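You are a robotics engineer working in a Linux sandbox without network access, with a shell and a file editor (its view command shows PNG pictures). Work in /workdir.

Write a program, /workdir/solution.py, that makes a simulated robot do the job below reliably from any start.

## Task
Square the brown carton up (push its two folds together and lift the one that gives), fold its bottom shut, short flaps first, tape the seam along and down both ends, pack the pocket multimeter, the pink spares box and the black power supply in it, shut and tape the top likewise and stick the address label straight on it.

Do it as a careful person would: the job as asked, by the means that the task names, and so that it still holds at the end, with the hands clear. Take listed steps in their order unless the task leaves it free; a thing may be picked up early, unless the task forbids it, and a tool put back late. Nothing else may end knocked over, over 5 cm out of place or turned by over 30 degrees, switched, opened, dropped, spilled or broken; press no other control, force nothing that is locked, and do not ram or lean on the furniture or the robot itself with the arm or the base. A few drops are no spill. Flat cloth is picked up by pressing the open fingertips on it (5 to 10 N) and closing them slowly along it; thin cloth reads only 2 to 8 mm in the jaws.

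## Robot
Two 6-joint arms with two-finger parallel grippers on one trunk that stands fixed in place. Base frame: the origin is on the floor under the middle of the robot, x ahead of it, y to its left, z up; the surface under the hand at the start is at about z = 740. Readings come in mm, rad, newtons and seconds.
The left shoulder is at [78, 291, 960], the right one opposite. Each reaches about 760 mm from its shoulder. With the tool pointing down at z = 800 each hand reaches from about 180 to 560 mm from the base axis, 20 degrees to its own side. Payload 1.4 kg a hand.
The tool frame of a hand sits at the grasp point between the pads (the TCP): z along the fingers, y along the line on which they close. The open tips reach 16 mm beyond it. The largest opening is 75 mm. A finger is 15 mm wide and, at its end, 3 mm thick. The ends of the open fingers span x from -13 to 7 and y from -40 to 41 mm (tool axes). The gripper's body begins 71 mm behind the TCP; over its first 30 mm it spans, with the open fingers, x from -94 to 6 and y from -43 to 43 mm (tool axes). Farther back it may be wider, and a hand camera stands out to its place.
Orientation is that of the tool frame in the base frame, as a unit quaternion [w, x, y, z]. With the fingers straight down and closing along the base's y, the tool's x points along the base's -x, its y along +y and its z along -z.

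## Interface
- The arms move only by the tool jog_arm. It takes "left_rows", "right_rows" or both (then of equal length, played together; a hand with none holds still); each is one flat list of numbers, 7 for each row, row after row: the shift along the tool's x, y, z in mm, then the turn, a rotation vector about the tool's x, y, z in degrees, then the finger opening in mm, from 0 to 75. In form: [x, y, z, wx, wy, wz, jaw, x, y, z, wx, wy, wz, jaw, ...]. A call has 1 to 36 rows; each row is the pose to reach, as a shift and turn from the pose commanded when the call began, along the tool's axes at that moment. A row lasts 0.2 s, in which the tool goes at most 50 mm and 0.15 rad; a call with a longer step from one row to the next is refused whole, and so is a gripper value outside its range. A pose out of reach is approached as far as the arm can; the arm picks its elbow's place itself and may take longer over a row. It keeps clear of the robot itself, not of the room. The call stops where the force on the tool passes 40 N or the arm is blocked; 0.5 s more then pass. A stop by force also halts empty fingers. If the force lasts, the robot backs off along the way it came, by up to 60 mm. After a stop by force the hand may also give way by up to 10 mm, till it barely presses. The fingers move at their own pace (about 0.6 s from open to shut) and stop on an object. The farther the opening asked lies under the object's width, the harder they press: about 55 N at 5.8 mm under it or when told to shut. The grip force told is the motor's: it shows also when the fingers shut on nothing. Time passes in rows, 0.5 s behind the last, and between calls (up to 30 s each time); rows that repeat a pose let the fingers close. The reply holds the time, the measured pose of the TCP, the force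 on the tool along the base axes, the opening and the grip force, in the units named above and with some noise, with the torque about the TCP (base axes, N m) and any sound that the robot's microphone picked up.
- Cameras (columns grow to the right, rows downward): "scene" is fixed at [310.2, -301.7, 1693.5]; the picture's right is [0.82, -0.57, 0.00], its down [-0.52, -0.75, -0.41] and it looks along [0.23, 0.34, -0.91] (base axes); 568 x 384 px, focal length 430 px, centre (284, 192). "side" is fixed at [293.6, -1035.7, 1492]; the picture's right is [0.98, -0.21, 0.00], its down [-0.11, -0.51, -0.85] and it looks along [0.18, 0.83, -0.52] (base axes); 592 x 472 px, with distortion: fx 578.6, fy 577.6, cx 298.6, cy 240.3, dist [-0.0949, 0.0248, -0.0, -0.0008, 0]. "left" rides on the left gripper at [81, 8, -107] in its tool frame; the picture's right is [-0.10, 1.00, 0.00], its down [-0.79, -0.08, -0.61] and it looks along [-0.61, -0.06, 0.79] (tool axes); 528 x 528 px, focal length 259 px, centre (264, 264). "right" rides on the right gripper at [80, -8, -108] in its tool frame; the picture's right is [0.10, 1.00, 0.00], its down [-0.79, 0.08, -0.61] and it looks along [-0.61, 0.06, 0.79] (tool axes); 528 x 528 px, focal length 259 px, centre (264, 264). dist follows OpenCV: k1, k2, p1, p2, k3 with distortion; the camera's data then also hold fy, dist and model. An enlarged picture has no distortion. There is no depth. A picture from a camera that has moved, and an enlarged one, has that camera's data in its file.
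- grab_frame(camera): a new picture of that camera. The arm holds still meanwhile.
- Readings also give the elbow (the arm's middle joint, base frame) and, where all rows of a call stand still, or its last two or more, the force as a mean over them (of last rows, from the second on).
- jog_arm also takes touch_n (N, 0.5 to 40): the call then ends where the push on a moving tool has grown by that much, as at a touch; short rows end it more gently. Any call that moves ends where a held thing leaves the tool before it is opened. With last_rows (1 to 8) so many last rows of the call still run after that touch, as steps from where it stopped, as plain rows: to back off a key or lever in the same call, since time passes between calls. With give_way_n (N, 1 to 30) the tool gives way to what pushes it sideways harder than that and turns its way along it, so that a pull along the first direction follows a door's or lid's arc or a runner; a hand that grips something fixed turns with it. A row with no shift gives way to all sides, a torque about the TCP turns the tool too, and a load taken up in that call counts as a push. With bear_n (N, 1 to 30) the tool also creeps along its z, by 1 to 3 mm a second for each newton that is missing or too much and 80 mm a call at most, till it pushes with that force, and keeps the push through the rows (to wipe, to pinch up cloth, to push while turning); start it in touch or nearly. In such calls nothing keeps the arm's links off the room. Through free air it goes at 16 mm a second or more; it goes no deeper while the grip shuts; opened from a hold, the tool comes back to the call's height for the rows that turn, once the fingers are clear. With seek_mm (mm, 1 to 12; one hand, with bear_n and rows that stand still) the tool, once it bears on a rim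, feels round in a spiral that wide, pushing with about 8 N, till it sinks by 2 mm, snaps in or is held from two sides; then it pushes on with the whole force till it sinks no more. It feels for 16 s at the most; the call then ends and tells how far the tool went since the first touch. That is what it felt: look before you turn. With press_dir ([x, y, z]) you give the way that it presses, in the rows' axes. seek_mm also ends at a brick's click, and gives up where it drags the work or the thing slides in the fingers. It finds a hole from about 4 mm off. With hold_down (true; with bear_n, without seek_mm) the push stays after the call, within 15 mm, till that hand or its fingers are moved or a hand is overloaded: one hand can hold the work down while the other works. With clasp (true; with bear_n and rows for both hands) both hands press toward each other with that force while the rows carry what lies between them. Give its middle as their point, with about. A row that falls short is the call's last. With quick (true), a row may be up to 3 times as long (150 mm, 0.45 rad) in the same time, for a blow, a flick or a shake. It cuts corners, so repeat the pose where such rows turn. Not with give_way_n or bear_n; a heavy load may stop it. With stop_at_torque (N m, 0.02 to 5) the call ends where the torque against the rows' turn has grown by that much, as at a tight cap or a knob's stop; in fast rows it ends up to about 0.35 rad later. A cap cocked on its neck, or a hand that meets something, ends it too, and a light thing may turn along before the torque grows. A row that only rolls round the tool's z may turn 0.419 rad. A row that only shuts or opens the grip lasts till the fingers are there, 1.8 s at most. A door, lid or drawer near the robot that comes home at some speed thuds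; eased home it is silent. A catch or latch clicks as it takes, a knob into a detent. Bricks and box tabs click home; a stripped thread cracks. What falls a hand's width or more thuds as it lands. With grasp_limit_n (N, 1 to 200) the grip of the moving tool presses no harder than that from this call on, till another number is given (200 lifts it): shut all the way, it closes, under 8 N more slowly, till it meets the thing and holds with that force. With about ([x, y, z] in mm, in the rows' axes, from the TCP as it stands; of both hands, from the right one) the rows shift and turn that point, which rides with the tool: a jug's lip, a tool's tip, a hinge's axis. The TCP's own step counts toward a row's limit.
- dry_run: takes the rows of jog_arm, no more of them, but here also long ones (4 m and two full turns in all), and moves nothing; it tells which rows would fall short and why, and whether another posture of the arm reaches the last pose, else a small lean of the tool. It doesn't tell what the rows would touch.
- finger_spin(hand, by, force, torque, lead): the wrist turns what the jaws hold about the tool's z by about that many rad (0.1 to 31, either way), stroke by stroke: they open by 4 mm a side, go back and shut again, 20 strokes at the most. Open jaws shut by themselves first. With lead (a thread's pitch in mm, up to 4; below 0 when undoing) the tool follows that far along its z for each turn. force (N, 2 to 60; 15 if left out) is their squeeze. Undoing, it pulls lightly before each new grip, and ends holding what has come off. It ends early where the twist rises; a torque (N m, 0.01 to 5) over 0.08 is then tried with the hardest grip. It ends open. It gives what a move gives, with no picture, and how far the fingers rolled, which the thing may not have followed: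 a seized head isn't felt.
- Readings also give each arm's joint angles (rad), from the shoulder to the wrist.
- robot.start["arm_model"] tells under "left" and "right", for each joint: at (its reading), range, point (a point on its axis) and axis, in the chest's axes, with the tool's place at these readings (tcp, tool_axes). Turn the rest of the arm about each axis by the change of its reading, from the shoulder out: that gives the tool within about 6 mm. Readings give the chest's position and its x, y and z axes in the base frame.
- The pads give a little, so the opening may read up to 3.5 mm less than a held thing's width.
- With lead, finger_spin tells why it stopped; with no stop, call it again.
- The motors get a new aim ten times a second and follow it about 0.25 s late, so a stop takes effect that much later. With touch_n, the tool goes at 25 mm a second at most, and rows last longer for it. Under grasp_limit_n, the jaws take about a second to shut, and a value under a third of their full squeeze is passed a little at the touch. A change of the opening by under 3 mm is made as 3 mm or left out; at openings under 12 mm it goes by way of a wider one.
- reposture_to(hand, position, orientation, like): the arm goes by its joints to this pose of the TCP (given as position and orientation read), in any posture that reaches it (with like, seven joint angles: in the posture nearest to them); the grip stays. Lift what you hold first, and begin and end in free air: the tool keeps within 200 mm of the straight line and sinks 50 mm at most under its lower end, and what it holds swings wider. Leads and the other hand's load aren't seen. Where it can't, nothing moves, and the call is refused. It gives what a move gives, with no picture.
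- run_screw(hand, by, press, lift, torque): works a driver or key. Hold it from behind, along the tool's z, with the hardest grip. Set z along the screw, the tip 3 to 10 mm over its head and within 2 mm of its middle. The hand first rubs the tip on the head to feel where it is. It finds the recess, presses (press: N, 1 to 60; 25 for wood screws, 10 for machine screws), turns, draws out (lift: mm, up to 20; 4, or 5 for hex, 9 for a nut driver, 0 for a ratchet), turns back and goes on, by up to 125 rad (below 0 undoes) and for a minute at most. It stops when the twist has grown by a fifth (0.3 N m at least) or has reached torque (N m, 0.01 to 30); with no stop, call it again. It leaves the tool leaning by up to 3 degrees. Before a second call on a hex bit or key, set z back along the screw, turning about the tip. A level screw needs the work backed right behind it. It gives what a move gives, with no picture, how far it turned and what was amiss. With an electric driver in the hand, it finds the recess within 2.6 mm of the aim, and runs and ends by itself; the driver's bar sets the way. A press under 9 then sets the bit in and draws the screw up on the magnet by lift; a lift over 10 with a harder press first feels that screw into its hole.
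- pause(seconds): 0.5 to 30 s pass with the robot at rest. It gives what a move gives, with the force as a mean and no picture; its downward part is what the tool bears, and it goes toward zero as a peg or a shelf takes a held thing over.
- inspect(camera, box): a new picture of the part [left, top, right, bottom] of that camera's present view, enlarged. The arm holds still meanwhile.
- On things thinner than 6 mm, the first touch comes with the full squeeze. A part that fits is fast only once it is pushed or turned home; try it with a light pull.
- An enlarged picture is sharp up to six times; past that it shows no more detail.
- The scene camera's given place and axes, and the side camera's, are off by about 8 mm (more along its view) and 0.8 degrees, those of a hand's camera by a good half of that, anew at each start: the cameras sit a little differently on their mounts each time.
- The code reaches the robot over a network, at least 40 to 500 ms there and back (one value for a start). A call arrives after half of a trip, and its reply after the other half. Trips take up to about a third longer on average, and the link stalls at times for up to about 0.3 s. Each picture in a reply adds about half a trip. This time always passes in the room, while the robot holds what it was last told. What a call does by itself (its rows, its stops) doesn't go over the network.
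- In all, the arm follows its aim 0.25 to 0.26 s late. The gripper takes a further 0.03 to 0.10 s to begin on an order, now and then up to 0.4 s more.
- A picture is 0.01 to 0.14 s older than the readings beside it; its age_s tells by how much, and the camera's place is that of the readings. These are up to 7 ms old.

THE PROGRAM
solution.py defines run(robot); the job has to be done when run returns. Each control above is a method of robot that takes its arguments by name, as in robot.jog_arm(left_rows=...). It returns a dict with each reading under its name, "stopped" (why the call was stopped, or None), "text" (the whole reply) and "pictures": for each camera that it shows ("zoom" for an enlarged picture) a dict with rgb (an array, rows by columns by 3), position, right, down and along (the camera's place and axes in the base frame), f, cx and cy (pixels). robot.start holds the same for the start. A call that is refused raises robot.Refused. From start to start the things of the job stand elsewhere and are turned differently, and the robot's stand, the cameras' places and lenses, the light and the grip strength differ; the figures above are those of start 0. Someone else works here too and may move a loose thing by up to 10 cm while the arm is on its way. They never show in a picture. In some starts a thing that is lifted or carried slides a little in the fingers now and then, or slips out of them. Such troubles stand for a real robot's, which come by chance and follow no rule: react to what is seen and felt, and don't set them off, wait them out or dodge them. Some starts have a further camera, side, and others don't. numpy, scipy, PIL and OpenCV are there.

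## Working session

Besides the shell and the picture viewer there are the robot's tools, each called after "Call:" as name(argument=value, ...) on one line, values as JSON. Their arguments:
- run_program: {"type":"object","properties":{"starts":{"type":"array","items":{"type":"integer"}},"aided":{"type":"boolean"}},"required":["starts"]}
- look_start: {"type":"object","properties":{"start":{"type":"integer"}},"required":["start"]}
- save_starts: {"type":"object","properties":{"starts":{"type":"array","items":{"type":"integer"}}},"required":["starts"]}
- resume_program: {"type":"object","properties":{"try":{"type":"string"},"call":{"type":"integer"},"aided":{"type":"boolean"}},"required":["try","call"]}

Start 0 reads:
clock: 0.0
left_position: [299.7, 148.3, 1021.1]
left_orientation: [0.003, 0.001, 1.0, -0.004]
left_force: [-0.9, -0.1, -0.1]
left_wrist_torque: [0.01, 0.01, 0.01]
left_grip_width: 75.0
left_finger_force: 0.1
left_joint angles: [0.489, 0.197, 0.0, 1.443, 1.494, 1.567, 0.487]
left_elbow: [122.9, 266.0, 1219.0]
right_position: [315.7, -109.3, 955.8]
right_orientation: [0.0, -0.001, 1.0, 0.001]
right_force: [0.3, 0.2, 0.2]
right_wrist_torque: [-0.01, 0.03, 0.01]
right_grip_width: 75.0
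right_finger_force: 0.2
right_joint angles: [0.565, 0.321, 0.0, 1.548, 1.272, 1.569, 0.564]
right_elbow: [147.0, -244.9, 1210.9]
chest position: [-0.0, -0.1, 960.0]
chest axes: [[1.0, 0.0, 0.0], [0.0, 1.0, 0.0], [0.0, 0.0, 1.0]]
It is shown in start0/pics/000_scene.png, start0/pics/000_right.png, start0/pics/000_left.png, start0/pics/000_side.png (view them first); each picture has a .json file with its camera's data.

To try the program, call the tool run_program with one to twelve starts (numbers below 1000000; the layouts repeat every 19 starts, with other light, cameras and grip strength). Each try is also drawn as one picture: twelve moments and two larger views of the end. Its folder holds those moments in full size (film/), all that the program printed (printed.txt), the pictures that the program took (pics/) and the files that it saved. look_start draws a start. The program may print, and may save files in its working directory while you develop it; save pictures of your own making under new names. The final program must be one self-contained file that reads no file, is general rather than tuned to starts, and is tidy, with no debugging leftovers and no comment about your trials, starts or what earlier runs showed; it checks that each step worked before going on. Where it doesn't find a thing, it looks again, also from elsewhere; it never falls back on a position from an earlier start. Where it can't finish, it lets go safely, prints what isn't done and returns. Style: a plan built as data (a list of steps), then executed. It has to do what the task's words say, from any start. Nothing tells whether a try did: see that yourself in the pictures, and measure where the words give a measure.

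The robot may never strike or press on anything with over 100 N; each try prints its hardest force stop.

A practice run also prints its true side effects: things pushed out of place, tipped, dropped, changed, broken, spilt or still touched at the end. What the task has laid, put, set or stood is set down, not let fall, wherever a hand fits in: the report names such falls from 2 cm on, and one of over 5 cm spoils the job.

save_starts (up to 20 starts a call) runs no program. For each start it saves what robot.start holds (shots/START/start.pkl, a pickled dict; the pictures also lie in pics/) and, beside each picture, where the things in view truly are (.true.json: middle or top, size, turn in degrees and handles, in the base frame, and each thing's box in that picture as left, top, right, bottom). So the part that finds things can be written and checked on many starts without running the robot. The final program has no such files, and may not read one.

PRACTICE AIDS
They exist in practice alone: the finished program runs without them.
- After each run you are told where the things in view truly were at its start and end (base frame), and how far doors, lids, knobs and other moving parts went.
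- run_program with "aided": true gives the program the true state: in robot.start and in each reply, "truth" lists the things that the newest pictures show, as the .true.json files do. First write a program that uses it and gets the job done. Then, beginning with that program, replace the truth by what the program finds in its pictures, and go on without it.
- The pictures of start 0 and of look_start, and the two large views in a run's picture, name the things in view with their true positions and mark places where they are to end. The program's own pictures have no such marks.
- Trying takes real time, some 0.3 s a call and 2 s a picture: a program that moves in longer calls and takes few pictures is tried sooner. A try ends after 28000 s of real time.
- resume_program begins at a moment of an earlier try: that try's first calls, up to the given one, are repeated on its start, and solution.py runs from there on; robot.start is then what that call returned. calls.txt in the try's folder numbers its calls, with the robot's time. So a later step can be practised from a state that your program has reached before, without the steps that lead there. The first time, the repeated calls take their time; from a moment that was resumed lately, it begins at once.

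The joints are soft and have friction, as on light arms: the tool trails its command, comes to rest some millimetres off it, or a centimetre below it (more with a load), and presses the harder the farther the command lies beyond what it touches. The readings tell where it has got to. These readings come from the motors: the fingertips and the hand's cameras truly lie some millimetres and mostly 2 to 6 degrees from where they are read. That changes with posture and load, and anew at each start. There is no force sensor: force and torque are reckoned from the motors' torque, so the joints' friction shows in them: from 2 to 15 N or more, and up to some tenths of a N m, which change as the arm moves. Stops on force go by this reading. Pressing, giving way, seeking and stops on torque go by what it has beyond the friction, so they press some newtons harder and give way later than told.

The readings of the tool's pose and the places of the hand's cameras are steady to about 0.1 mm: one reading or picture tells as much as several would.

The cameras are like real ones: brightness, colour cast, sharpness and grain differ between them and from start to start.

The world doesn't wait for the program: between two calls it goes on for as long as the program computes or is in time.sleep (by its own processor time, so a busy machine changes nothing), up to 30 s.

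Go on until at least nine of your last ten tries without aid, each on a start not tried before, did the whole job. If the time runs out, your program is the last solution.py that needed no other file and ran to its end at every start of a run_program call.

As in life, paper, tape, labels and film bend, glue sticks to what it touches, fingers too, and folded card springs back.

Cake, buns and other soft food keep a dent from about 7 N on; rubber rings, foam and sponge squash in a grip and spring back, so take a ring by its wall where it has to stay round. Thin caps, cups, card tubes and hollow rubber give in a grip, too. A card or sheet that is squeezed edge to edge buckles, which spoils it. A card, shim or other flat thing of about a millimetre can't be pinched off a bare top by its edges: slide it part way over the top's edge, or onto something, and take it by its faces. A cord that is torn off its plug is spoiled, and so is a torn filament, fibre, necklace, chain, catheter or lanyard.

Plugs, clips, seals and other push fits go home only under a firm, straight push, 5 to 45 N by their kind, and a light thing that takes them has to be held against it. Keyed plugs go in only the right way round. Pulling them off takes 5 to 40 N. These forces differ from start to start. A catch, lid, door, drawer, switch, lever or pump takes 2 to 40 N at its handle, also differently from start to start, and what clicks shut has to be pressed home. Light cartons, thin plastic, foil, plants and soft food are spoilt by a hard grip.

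```bash
cd /workdir; ls -laR . | head -50; for f in start0/pics/*.json; do echo $f; cat $f; echo; done; nproc; free -g; python3 -c "import sys; print(sys.version)"; pip list 2>/dev/null
```

```text
.:
total 16
drwxr-xr-x  4 agent agent 4096 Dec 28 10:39 .
drwxr-xr-x 22 root  root  4096 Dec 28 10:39 ..
drwxr-xr-x  2 agent agent 4096 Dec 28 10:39 pics
drwxr-xr-x  3 agent agent 4096 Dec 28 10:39 start0

./pics:
total 8
drwxr-xr-x 2 agent agent 4096 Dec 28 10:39 .
drwxr-xr-x 4 agent agent 4096 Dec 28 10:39 ..

./start0:
total 12
drwxr-xr-x 3 agent agent 4096 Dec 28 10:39 .
drwxr-xr-x 4 agent agent 4096 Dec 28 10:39 ..
drwxr-xr-x 2 agent agent 4096 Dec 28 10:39 pics

./start0/pics:
total 1440
drwxr-xr-x 2 agent agent   4096 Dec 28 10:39 .
drwxr-xr-x 3 agent agent   4096 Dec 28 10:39 ..
-rw-r--r-- 1 agent agent    195 Jan  1  1970 000_left.json
-rw-r--r-- 1 agent agent 357750 Jan  1  1970 000_left.png
-rw-r--r-- 1 agent agent    197 Jan  1  1970 000_right.json
-rw-r--r-- 1 agent agent 362478 Jan  1  1970 000_right.png
-rw-r--r-- 1 agent agent    196 Jan  1  1970 000_scene.json
-rw-r--r-- 1 agent agent 350771 Jan  1  1970 000_scene.png
-rw-r--r-- 1 agent agent    275 Jan  1  1970 000_side.json
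-rw-r--r-- 1 agent agent 369735 Jan  1  1970 000_side.png
start0/pics/000_left.json
{"position": [218.6, 157.4, 1127.9], "right": [0.0999, 0.995, -0.008], "down": [0.7847, -0.0738, 0.6155], "along": [0.6119, -0.0677, -0.7881], "f": 259.0, "cx": 264.0, "cy": 264.0, "age_s": 0.02}
start0/pics/000_right.json
{"position": [235.6, -118.1, 1063.1], "right": [-0.0993, 0.9951, 0.0006], "down": [0.7879, 0.0782, 0.6107], "along": [0.6077, 0.0611, -0.7918], "f": 259.0, "cx": 264.0, "cy": 264.0, "age_s": 0.039}
start0/pics/000_scene.json
{"position": [310.2, -301.7, 1693.5], "right": [0.8239, -0.5667, 0.0], "down": [-0.517, -0.7516, -0.4097], "along": [0.2322, 0.3375, -0.9122], "f": 430.0, "cx": 284.0, "cy": 192.0, "age_s": 0.029}
start0/pics/000_side.json
{"position": [293.6, -1035.7, 1492.0], "right": [0.9769, -0.2138, 0.0], "down": [-0.1112, -0.5081, -0.8541], "along": [0.1826, 0.8344, -0.5201], "f": 578.6, "cx": 298.6, "cy": 240.3, "fy": 577.6, "dist": [-0.0949, 0.0248, -0.0, -0.0008, 0], "model": "radial", "age_s": 0.037}
2
               total        used        free      shared  buff/cache   available
Mem:               3           0           3           0           0           3
Swap:              0           0           0
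3.13.15 (main, Aug  5 2026, 12:25:43) [GCC 15.3.0]
```

View /workdir/start0/pics/000_scene.png

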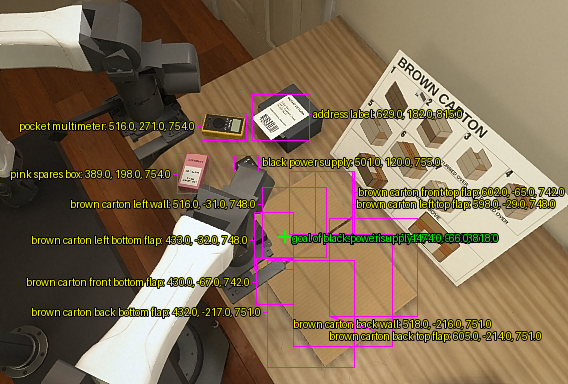

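View /workdir/start0/pics/000_side.png

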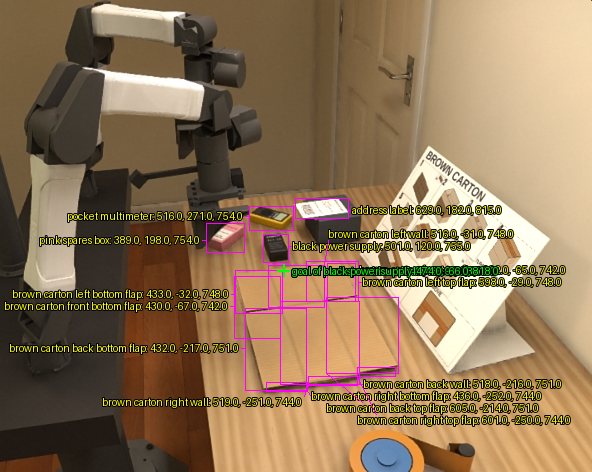

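View /workdir/start0/pics/000_left.png

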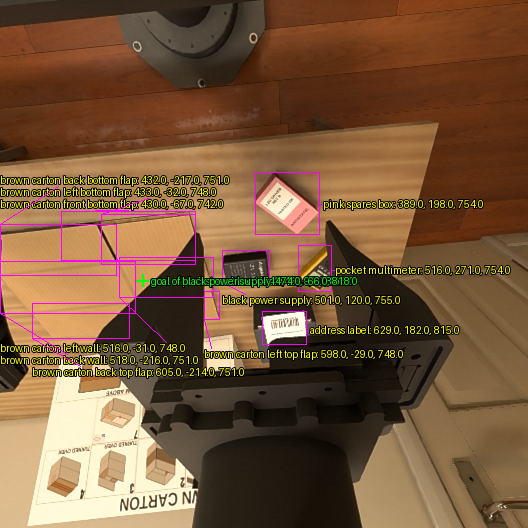

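View /workdir/start0/pics/000_right.png

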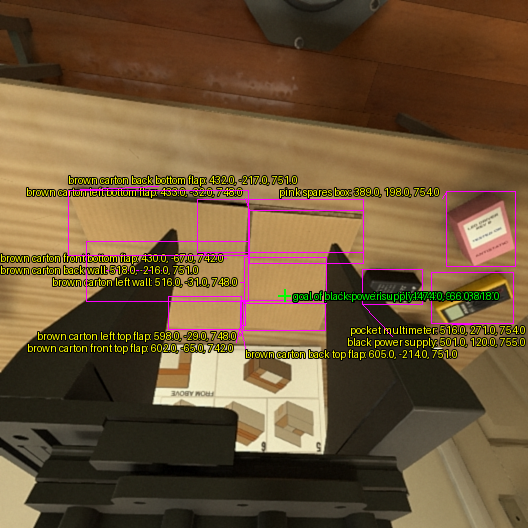

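Call:
save_starts(starts=[0,1,2,3,4,5,6,7,8,9,10,11,12,13,14,15,16,17,18])

```text
shots/0: start.pkl, pics/000_scene.true.json, pics/000_right.true.json, pics/000_left.true.json, pics/000_side.true.json
shots/1: start.pkl, pics/000_scene.true.json, pics/000_right.true.json, pics/000_left.true.json, pics/000_side.true.json
shots/2: start.pkl, pics/000_scene.true.json, pics/000_right.true.json, pics/000_left.true.json, pics/000_side.true.json
shots/3: start.pkl, pics/000_scene.true.json, pics/000_right.true.json, pics/000_left.true.json, pics/000_side.true.json
shots/4: start.pkl, pics/000_scene.true.json, pics/000_right.true.json, pics/000_left.true.json, pics/000_side.true.json
shots/5: start.pkl, pics/000_scene.true.json, pics/000_right.true.json, pics/000_left.true.json, pics/000_side.true.json
shots/6: start.pkl, pics/000_scene.true.json, pics/000_right.true.json, pics/000_left.true.json, pics/000_side.true.json
shots/7: start.pkl, pics/000_scene.true.json, pics/000_right.true.json, pics/000_left.true.json, pics/000_side.true.json
shots/8: start.pkl, pics/000_scene.true.json, pics/000_right.true.json, pics/000_left.true.json, pics/000_side.true.json
shots/9: start.pkl, pics/000_scene.true.json, pics/000_right.true.json, pics/000_left.true.json, pics/000_side.true.json
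shots/10: start.pkl, pics/000_scene.true.json, pics/000_right.true.json, pics/000_left.true.json, pics/000_side.true.json
shots/11: start.pkl, pics/000_scene.true.json, pics/000_right.true.json, pics/000_left.true.json, pics/000_side.true.json
shots/12: start.pkl, pics/000_scene.true.json, pics/000_right.true.json, pics/000_left.true.json, pics/000_side.true.json
shots/13: start.pkl, pics/000_scene.true.json, pics/000_right.true.json, pics/000_left.true.json, pics/000_side.true.json
shots/14: start.pkl, pics/000_scene.true.json, pics/000_right.true.json, pics/000_left.true.json, pics/000_side.true.json
shots/15: start.pkl, pics/000_scene.true.json, pics/000_right.true.json, pics/000_left.true.json, pics/000_side.true.json
shots/16: start.pkl, pics/000_scene.true.json, pics/000_right.true.json, pics/000_left.true.json, pics/000_side.true.json
shots/17: start.pkl, pics/000_scene.true.json, pics/000_right.true.json, pics/000_left.true.json, pics/000_side.true.json
shots/18: start.pkl, pics/000_scene.true.json, pics/000_right.true.json, pics/000_left.true.json, pics/000_side.true.json
```

```bash
cd /workdir; ls shots/0 shots/0/pics; python3 - <<'E'
import pickle, json, numpy as np
s=pickle.load(open('shots/0/start.pkl','rb'))
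for k,v in s.items():
    if k=='pictures':
        for c,p in v.items(): print(c,{a:(b.shape if hasattr(b,'shape') else b) for a,b in p.items()})
    else: print(k,':',v)
for c in ['scene','side']:
    print(c)
    t=json.load(open(f'shots/0/pics/000_{c}.true.json'))
    if isinstance(t,dict):
        for k,v in t.items(): print(k,v)
    else:
        for x in t: print(x)
E
```

```text
shots/0:
pics
start.pkl

shots/0/pics:
000_left.json
000_left.png
000_left.true.json
000_right.json
000_right.png
000_right.true.json
000_scene.json
000_scene.png
000_scene.true.json
000_side.json
000_side.png
000_side.true.json
stopped : None
text : clock: 0.0
left_position: [299.7, 148.3, 1021.1]
left_orientation: [0.003, 0.001, 1.0, -0.004]
left_force: [-0.9, -0.1, -0.1]
left_wrist_torque: [0.01, 0.01, 0.01]
left_grip_width: 75.0
left_finger_force: 0.1
left_joint angles: [0.489, 0.197, 0.0, 1.443, 1.494, 1.567, 0.487]
left_elbow: [122.9, 266.0, 1219.0]
right_position: [315.7, -109.3, 955.8]
right_orientation: [0.0, -0.001, 1.0, 0.001]
right_force: [0.3, 0.2, 0.2]
right_wrist_torque: [-0.01, 0.03, 0.01]
right_grip_width: 75.0
right_finger_force: 0.2
right_joint angles: [0.565, 0.321, 0.0, 1.548, 1.272, 1.569, 0.564]
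right_elbow: [147.0, -244.9, 1210.9]
chest position: [-0.0, -0.1, 960.0]
chest axes: [[1.0, 0.0, 0.0], [0.0, 1.0, 0.0], [0.0, 0.0, 1.0]]
clock : 0.0
left_position : [299.7, 148.3, 1021.1]
left_orientation : [0.003, 0.001, 1.0, -0.004]
left_force : [-0.9, -0.1, -0.1]
left_wrist_torque : [0.01, 0.01, 0.01]
left_grip_width : 75.0
left_finger_force : 0.1
left_joint angles : [0.489, 0.197, 0.0, 1.443, 1.494, 1.567, 0.487]
left_elbow : [122.9, 266.0, 1219.0]
right_position : [315.7, -109.3, 955.8]
right_orientation : [0.0, -0.001, 1.0, 0.001]
right_force : [0.3, 0.2, 0.2]
right_wrist_torque : [-0.01, 0.03, 0.01]
right_grip_width : 75.0
right_finger_force : 0.2
right_joint angles : [0.565, 0.321, 0.0, 1.548, 1.272, 1.569, 0.564]
right_elbow : [147.0, -244.9, 1210.9]
chest position : [-0.0, -0.1, 960.0]
chest axes : [[1.0, 0.0, 0.0], [0.0, 1.0, 0.0], [0.0, 0.0, 1.0]]
scene {'position': (3,), 'right': (3,), 'down': (3,), 'along': (3,), 'f': 430.0, 'cx': 284.0, 'cy': 192.0, 'age_s': 0.029, 'rgb': (384, 568, 3)}
right {'position': (3,), 'right': (3,), 'down': (3,), 'along': (3,), 'f': 259.0, 'cx': 264.0, 'cy': 264.0, 'age_s': 0.039, 'rgb': (528, 528, 3)}
left {'position': (3,), 'right': (3,), 'down': (3,), 'along': (3,), 'f': 259.0, 'cx': 264.0, 'cy': 264.0, 'age_s': 0.02, 'rgb': (528, 528, 3)}
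side {'position': (3,), 'right': (3,), 'down': (3,), 'along': (3,), 'f': 578.6, 'cx': 298.6, 'cy': 240.3, 'fy': 577.6, 'dist': (5,), 'model': 'radial', 'age_s': 0.037, 'rgb': (472, 592, 3)}
arm_model : {'left': {'at': [0.48904, 0.19705, 0.0, 1.44286, 1.49453, 1.56696, 0.4866], 'range': [[-2.58309, 3.01942], [-1.53589, 2.05949], [0.0, 0.0], [0.03491, 3.05433], [-1.53589, 1.53589], [0.03491, 3.10669], [-2.05949, 2.05949]], 'point': [[60.0, 300.0, -40.9], [77.6, 290.6, 0.0], [77.6, 290.6, 0.0], [123.3, 266.3, 258.9], [342.7, 149.5, 301.8], [378.0, 130.7, 228.1], [343.3, 149.1, 192.5]], 'axis': [[0.0, 0.0, -1.0], [0.4698, 0.8828, 0.0], [0.0, 0.0, 0.0], [0.4698, 0.8828, 0.0], [0.4698, 0.8828, 0.0], [0.8827, -0.4698, 0.0071], [-0.0045, 0.0067, 1.0]], 'slides': [False, False, False, False, False, False, False], 'tcp': [299.9, 148.3, 61.3], 'tool_axes': [[-1.0, 0.0026, -0.0045], [0.0026, 1.0, -0.0066], [0.0045, -0.0067, -1.0]]}, 'right': {'at': [0.56584, 0.32044, 0.0, 1.54846, 1.27217, 1.5687, 0.56409], 'range': [[-2.58309, 3.01942], [-1.53589, 2.05949], [0.0, 0.0], [0.03491, 3.05433], [-1.53589, 1.53589], [0.03491, 3.10669], [-2.05949, 2.05949]], 'point': [[60.0, -300.0, -40.9], [76.9, -289.3, 0.0], [76.9, -289.3, 0.0], [147.1, -244.7, 250.6], [359.6, -109.7, 236.0], [393.0, -88.5, 162.0], [359.6, -109.6, 126.7]], 'axis': [[0.0, 0.0, 1.0], [-0.5361, 0.8442, 0.0], [0.0, 0.0, 0.0], [-0.5361, 0.8442, 0.0], [-0.5361, 0.8442, 0.0], [-0.8442, -0.5361, -0.0005], [-0.0007, 0.002, -1.0]], 'slides': [False, False, False, False, False, False, False], 'tcp': [315.6, -109.4, -4.3], 'tool_axes': [[-1.0, -0.0016, 0.0007], [-0.0016, 1.0, 0.002], [-0.0007, 0.002, -1.0]]}}
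scene
time_s 0.0
things [{'name': 'pocket multimeter', 'centre': [516.0, 271.0, 754.0], 'size': [55.0, 105.0, 29.0], 'yaw': -132.0, 'tilt': 0, 'foot_top_z': [740.0, 769.0], 'box': [201, 113, 246, 140]}, {'name': 'brown carton inside', 'top': [474.0, -66.0, 818.0], 'size': [208.0, 138.0], 'yaw': -89.0}, {'name': 'pink spares box', 'centre': [389.0, 198.0, 754.0], 'size': [50.0, 90.0, 28.0], 'yaw': 136.0, 'tilt': 0, 'foot_top_z': [740.0, 768.0], 'box': [177, 153, 209, 193]}, {'name': 'black power supply', 'centre': [501.0, 120.0, 755.0], 'size': [45.0, 80.0, 30.0], 'yaw': 1.0, 'tilt': 0, 'foot_top_z': [740.0, 770.0], 'box': [234, 155, 258, 171]}, {'name': 'address label', 'centre': [629.0, 182.0, 815.0], 'size': [76.0, 114.0, 0.0], 'yaw': -87.0, 'tilt': 0, 'foot_top_z': [814.0, 816.0], 'box': [252, 94, 309, 140]}, {'name': 'brown carton front bottom flap', 'centre': [430.0, -67.0, 742.0], 'handles': [[399.0, -32.0, 742.0]], 'moves': 'turns', 'axis': [-0.02, 1.0, 0.0], 'pivot': [468.0, -67.0, 742.0], 'now': 0.0, 'shut_open': [90.0, 0.0], 'box': [256, 258, 293, 304]}, {'name': 'brown carton left bottom flap', 'centre': [433.0, -32.0, 748.0], 'handles': [[404.0, -56.0, 749.0]], 'moves': 'turns', 'axis': [0.02, -1.0, 0.03], 'pivot': [471.0, -31.0, 748.0], 'now': 0.0, 'shut_open': [90.0, 0.0], 'box': [254, 212, 293, 269]}, {'name': 'brown carton back bottom flap', 'centre': [432.0, -217.0, 751.0], 'handles': [[403.0, -253.0, 751.0]], 'moves': 'turns', 'axis': [0.02, -1.0, 0.0], 'pivot': [470.0, -216.0, 751.0], 'now': 0.0, 'shut_open': [90.0, 0.0], 'box': [267, 260, 354, 367]}, {'name': 'brown carton right bottom flap', 'centre': [436.0, -252.0, 744.0], 'handles': [[406.0, -229.0, 744.0]], 'moves': 'turns', 'axis': [-0.02, 1.0, -0.03], 'pivot': [475.0, -251.0, 744.0], 'now': -0.0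, 'shut_open': [90.0, 0.0]}, {'name': 'brown carton left wall', 'centre': [516.0, -31.0, 748.0], 'moves': 'turns', 'axis': [-1.0, -0.02, 0.0], 'pivot': [517.0, -106.0, 749.0], 'now': 2.0, 'shut_open': [90.0, 0.0], 'box': [262, 187, 326, 257]}, {'name': 'brown carton back wall', 'centre': [518.0, -216.0, 751.0], 'moves': 'turns', 'axis': [-1.0, -0.02, 0.0], 'pivot': [520.0, -326.0, 749.0], 'now': 178.0, 'shut_open': [90.0, 0.0], 'box': [293, 234, 392, 346]}, {'name': 'brown carton right wall', 'centre': [519.0, -251.0, 744.0], 'moves': 'turns', 'axis': [-1.0, -0.02, 0.0], 'pivot': [518.0, -176.0, 743.0], 'now': 2.0, 'shut_open': [90.0, 0.0]}, {'name': 'brown carton left top flap', 'centre': [598.0, -29.0, 748.0], 'handles': [[628.0, -29.0, 748.0]], 'moves': 'turns', 'axis': [-0.02, 1.0, -0.03], 'pivot': [560.0, -30.0, 748.0], 'now': 0.0, 'shut_open': [90.0, 0.0], 'box': [289, 171, 352, 234]}, {'name': 'brown carton front top flap', 'centre': [602.0, -65.0, 742.0], 'handles': [[632.0, -64.0, 742.0]], 'moves': 'turns', 'axis': [0.02, -1.0, 0.0], 'pivot': [564.0, -65.0, 742.0], 'now': 0.0, 'shut_open': [90.0, 0.0], 'box': [315, 171, 354, 235]}, {'name': 'brown carton back top flap', 'centre': [605.0, -214.0, 751.0], 'handles': [[634.0, -214.0, 751.0]], 'moves': 'turns', 'axis': [-0.02, 1.0, 0.0], 'pivot': [566.0, -215.0, 751.0], 'now': 0.0, 'shut_open': [90.0, 0.0], 'box': [329, 218, 417, 316]}, {'name': 'brown carton right top flap', 'centre': [601.0, -250.0, 744.0], 'handles': [[631.0, -249.0, 744.0]], 'moves': 'turns', 'axis': [0.02, -1.0, 0.03], 'pivot': [563.0, -250.0, 744.0], 'now': -0.0, 'shut_open': [90.0, 0.0]}]
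side
time_s 0.0
things [{'name': 'pocket multimeter', 'centre': [516.0, 271.0, 754.0], 'size': [55.0, 105.0, 29.0], 'yaw': -132.0, 'tilt': 0, 'foot_top_z': [740.0, 769.0], 'box': [249, 206, 293, 230]}, {'name': 'brown carton inside', 'top': [474.0, -66.0, 818.0], 'size': [208.0, 138.0], 'yaw': -89.0}, {'name': 'pink spares box', 'centre': [389.0, 198.0, 754.0], 'size': [50.0, 90.0, 28.0], 'yaw': 136.0, 'tilt': 0, 'foot_top_z': [740.0, 768.0], 'box': [206, 223, 244, 252]}, {'name': 'black power supply', 'centre': [501.0, 120.0, 755.0], 'size': [45.0, 80.0, 30.0], 'yaw': 1.0, 'tilt': 0, 'foot_top_z': [740.0, 770.0], 'box': [263, 234, 288, 262]}, {'name': 'address label', 'centre': [629.0, 182.0, 815.0], 'size': [76.0, 114.0, 0.0], 'yaw': -87.0, 'tilt': 0, 'foot_top_z': [814.0, 816.0], 'box': [295, 198, 348, 218]}, {'name': 'brown carton front bottom flap', 'centre': [430.0, -67.0, 742.0], 'handles': [[399.0, -32.0, 742.0]], 'moves': 'turns', 'axis': [-0.02, 1.0, 0.0], 'pivot': [468.0, -67.0, 742.0], 'now': 0.0, 'shut_open': [90.0, 0.0], 'box': [234, 276, 280, 338]}, {'name': 'brown carton left bottom flap', 'centre': [433.0, -32.0, 748.0], 'handles': [[404.0, -56.0, 749.0]], 'moves': 'turns', 'axis': [0.02, -1.0, 0.03], 'pivot': [471.0, -31.0, 748.0], 'now': 0.0, 'shut_open': [90.0, 0.0], 'box': [235, 270, 282, 313]}, {'name': 'brown carton back bottom flap', 'centre': [432.0, -217.0, 751.0], 'handles': [[403.0, -253.0, 751.0]], 'moves': 'turns', 'axis': [0.02, -1.0, 0.0], 'pivot': [470.0, -216.0, 751.0], 'now': 0.0, 'shut_open': [90.0, 0.0], 'box': [245, 308, 306, 390]}, {'name': 'brown carton right bottom flap', 'centre': [436.0, -252.0, 744.0], 'handles': [[406.0, -229.0, 744.0]], 'moves': 'turns', 'axis': [-0.02, 1.0, -0.03], 'pivot': [475.0, -251.0, 744.0], 'now': -0.0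, 'shut_open': [90.0, 0.0], 'box': [266, 382, 307, 391]}, {'name': 'brown carton left wall', 'centre': [516.0, -31.0, 748.0], 'moves': 'turns', 'axis': [-1.0, -0.02, 0.0], 'pivot': [517.0, -106.0, 749.0], 'now': 2.0, 'shut_open': [90.0, 0.0], 'box': [268, 265, 324, 307]}, {'name': 'brown carton back wall', 'centre': [518.0, -216.0, 751.0], 'moves': 'turns', 'axis': [-1.0, -0.02, 0.0], 'pivot': [520.0, -326.0, 749.0], 'now': 178.0, 'shut_open': [90.0, 0.0], 'box': [280, 301, 359, 384]}, {'name': 'brown carton right wall', 'centre': [519.0, -251.0, 744.0], 'moves': 'turns', 'axis': [-1.0, -0.02, 0.0], 'pivot': [518.0, -176.0, 743.0], 'now': 2.0, 'shut_open': [90.0, 0.0], 'box': [308, 376, 357, 385]}, {'name': 'brown carton left top flap', 'centre': [598.0, -29.0, 748.0], 'handles': [[628.0, -29.0, 748.0]], 'moves': 'turns', 'axis': [-0.02, 1.0, -0.03], 'pivot': [560.0, -30.0, 748.0], 'now': 0.0, 'shut_open': [90.0, 0.0], 'box': [306, 261, 358, 301]}, {'name': 'brown carton front top flap', 'centre': [602.0, -65.0, 742.0], 'handles': [[632.0, -64.0, 742.0]], 'moves': 'turns', 'axis': [0.02, -1.0, 0.0], 'pivot': [564.0, -65.0, 742.0], 'now': 0.0, 'shut_open': [90.0, 0.0], 'box': [327, 263, 355, 301]}, {'name': 'brown carton back top flap', 'centre': [605.0, -214.0, 751.0], 'handles': [[634.0, -214.0, 751.0]], 'moves': 'turns', 'axis': [-0.02, 1.0, 0.0], 'pivot': [566.0, -215.0, 751.0], 'now': 0.0, 'shut_open': [90.0, 0.0], 'box': [326, 297, 398, 373]}, {'name': 'brown carton right top flap', 'centre': [601.0, -250.0, 744.0], 'handles': [[631.0, -249.0, 744.0]], 'moves': 'turns', 'axis': [0.02, -1.0, 0.03], 'pivot': [563.0, -250.0, 744.0], 'now': -0.0, 'shut_open': [90.0, 0.0], 'box': [357, 367, 395, 376]}]
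```

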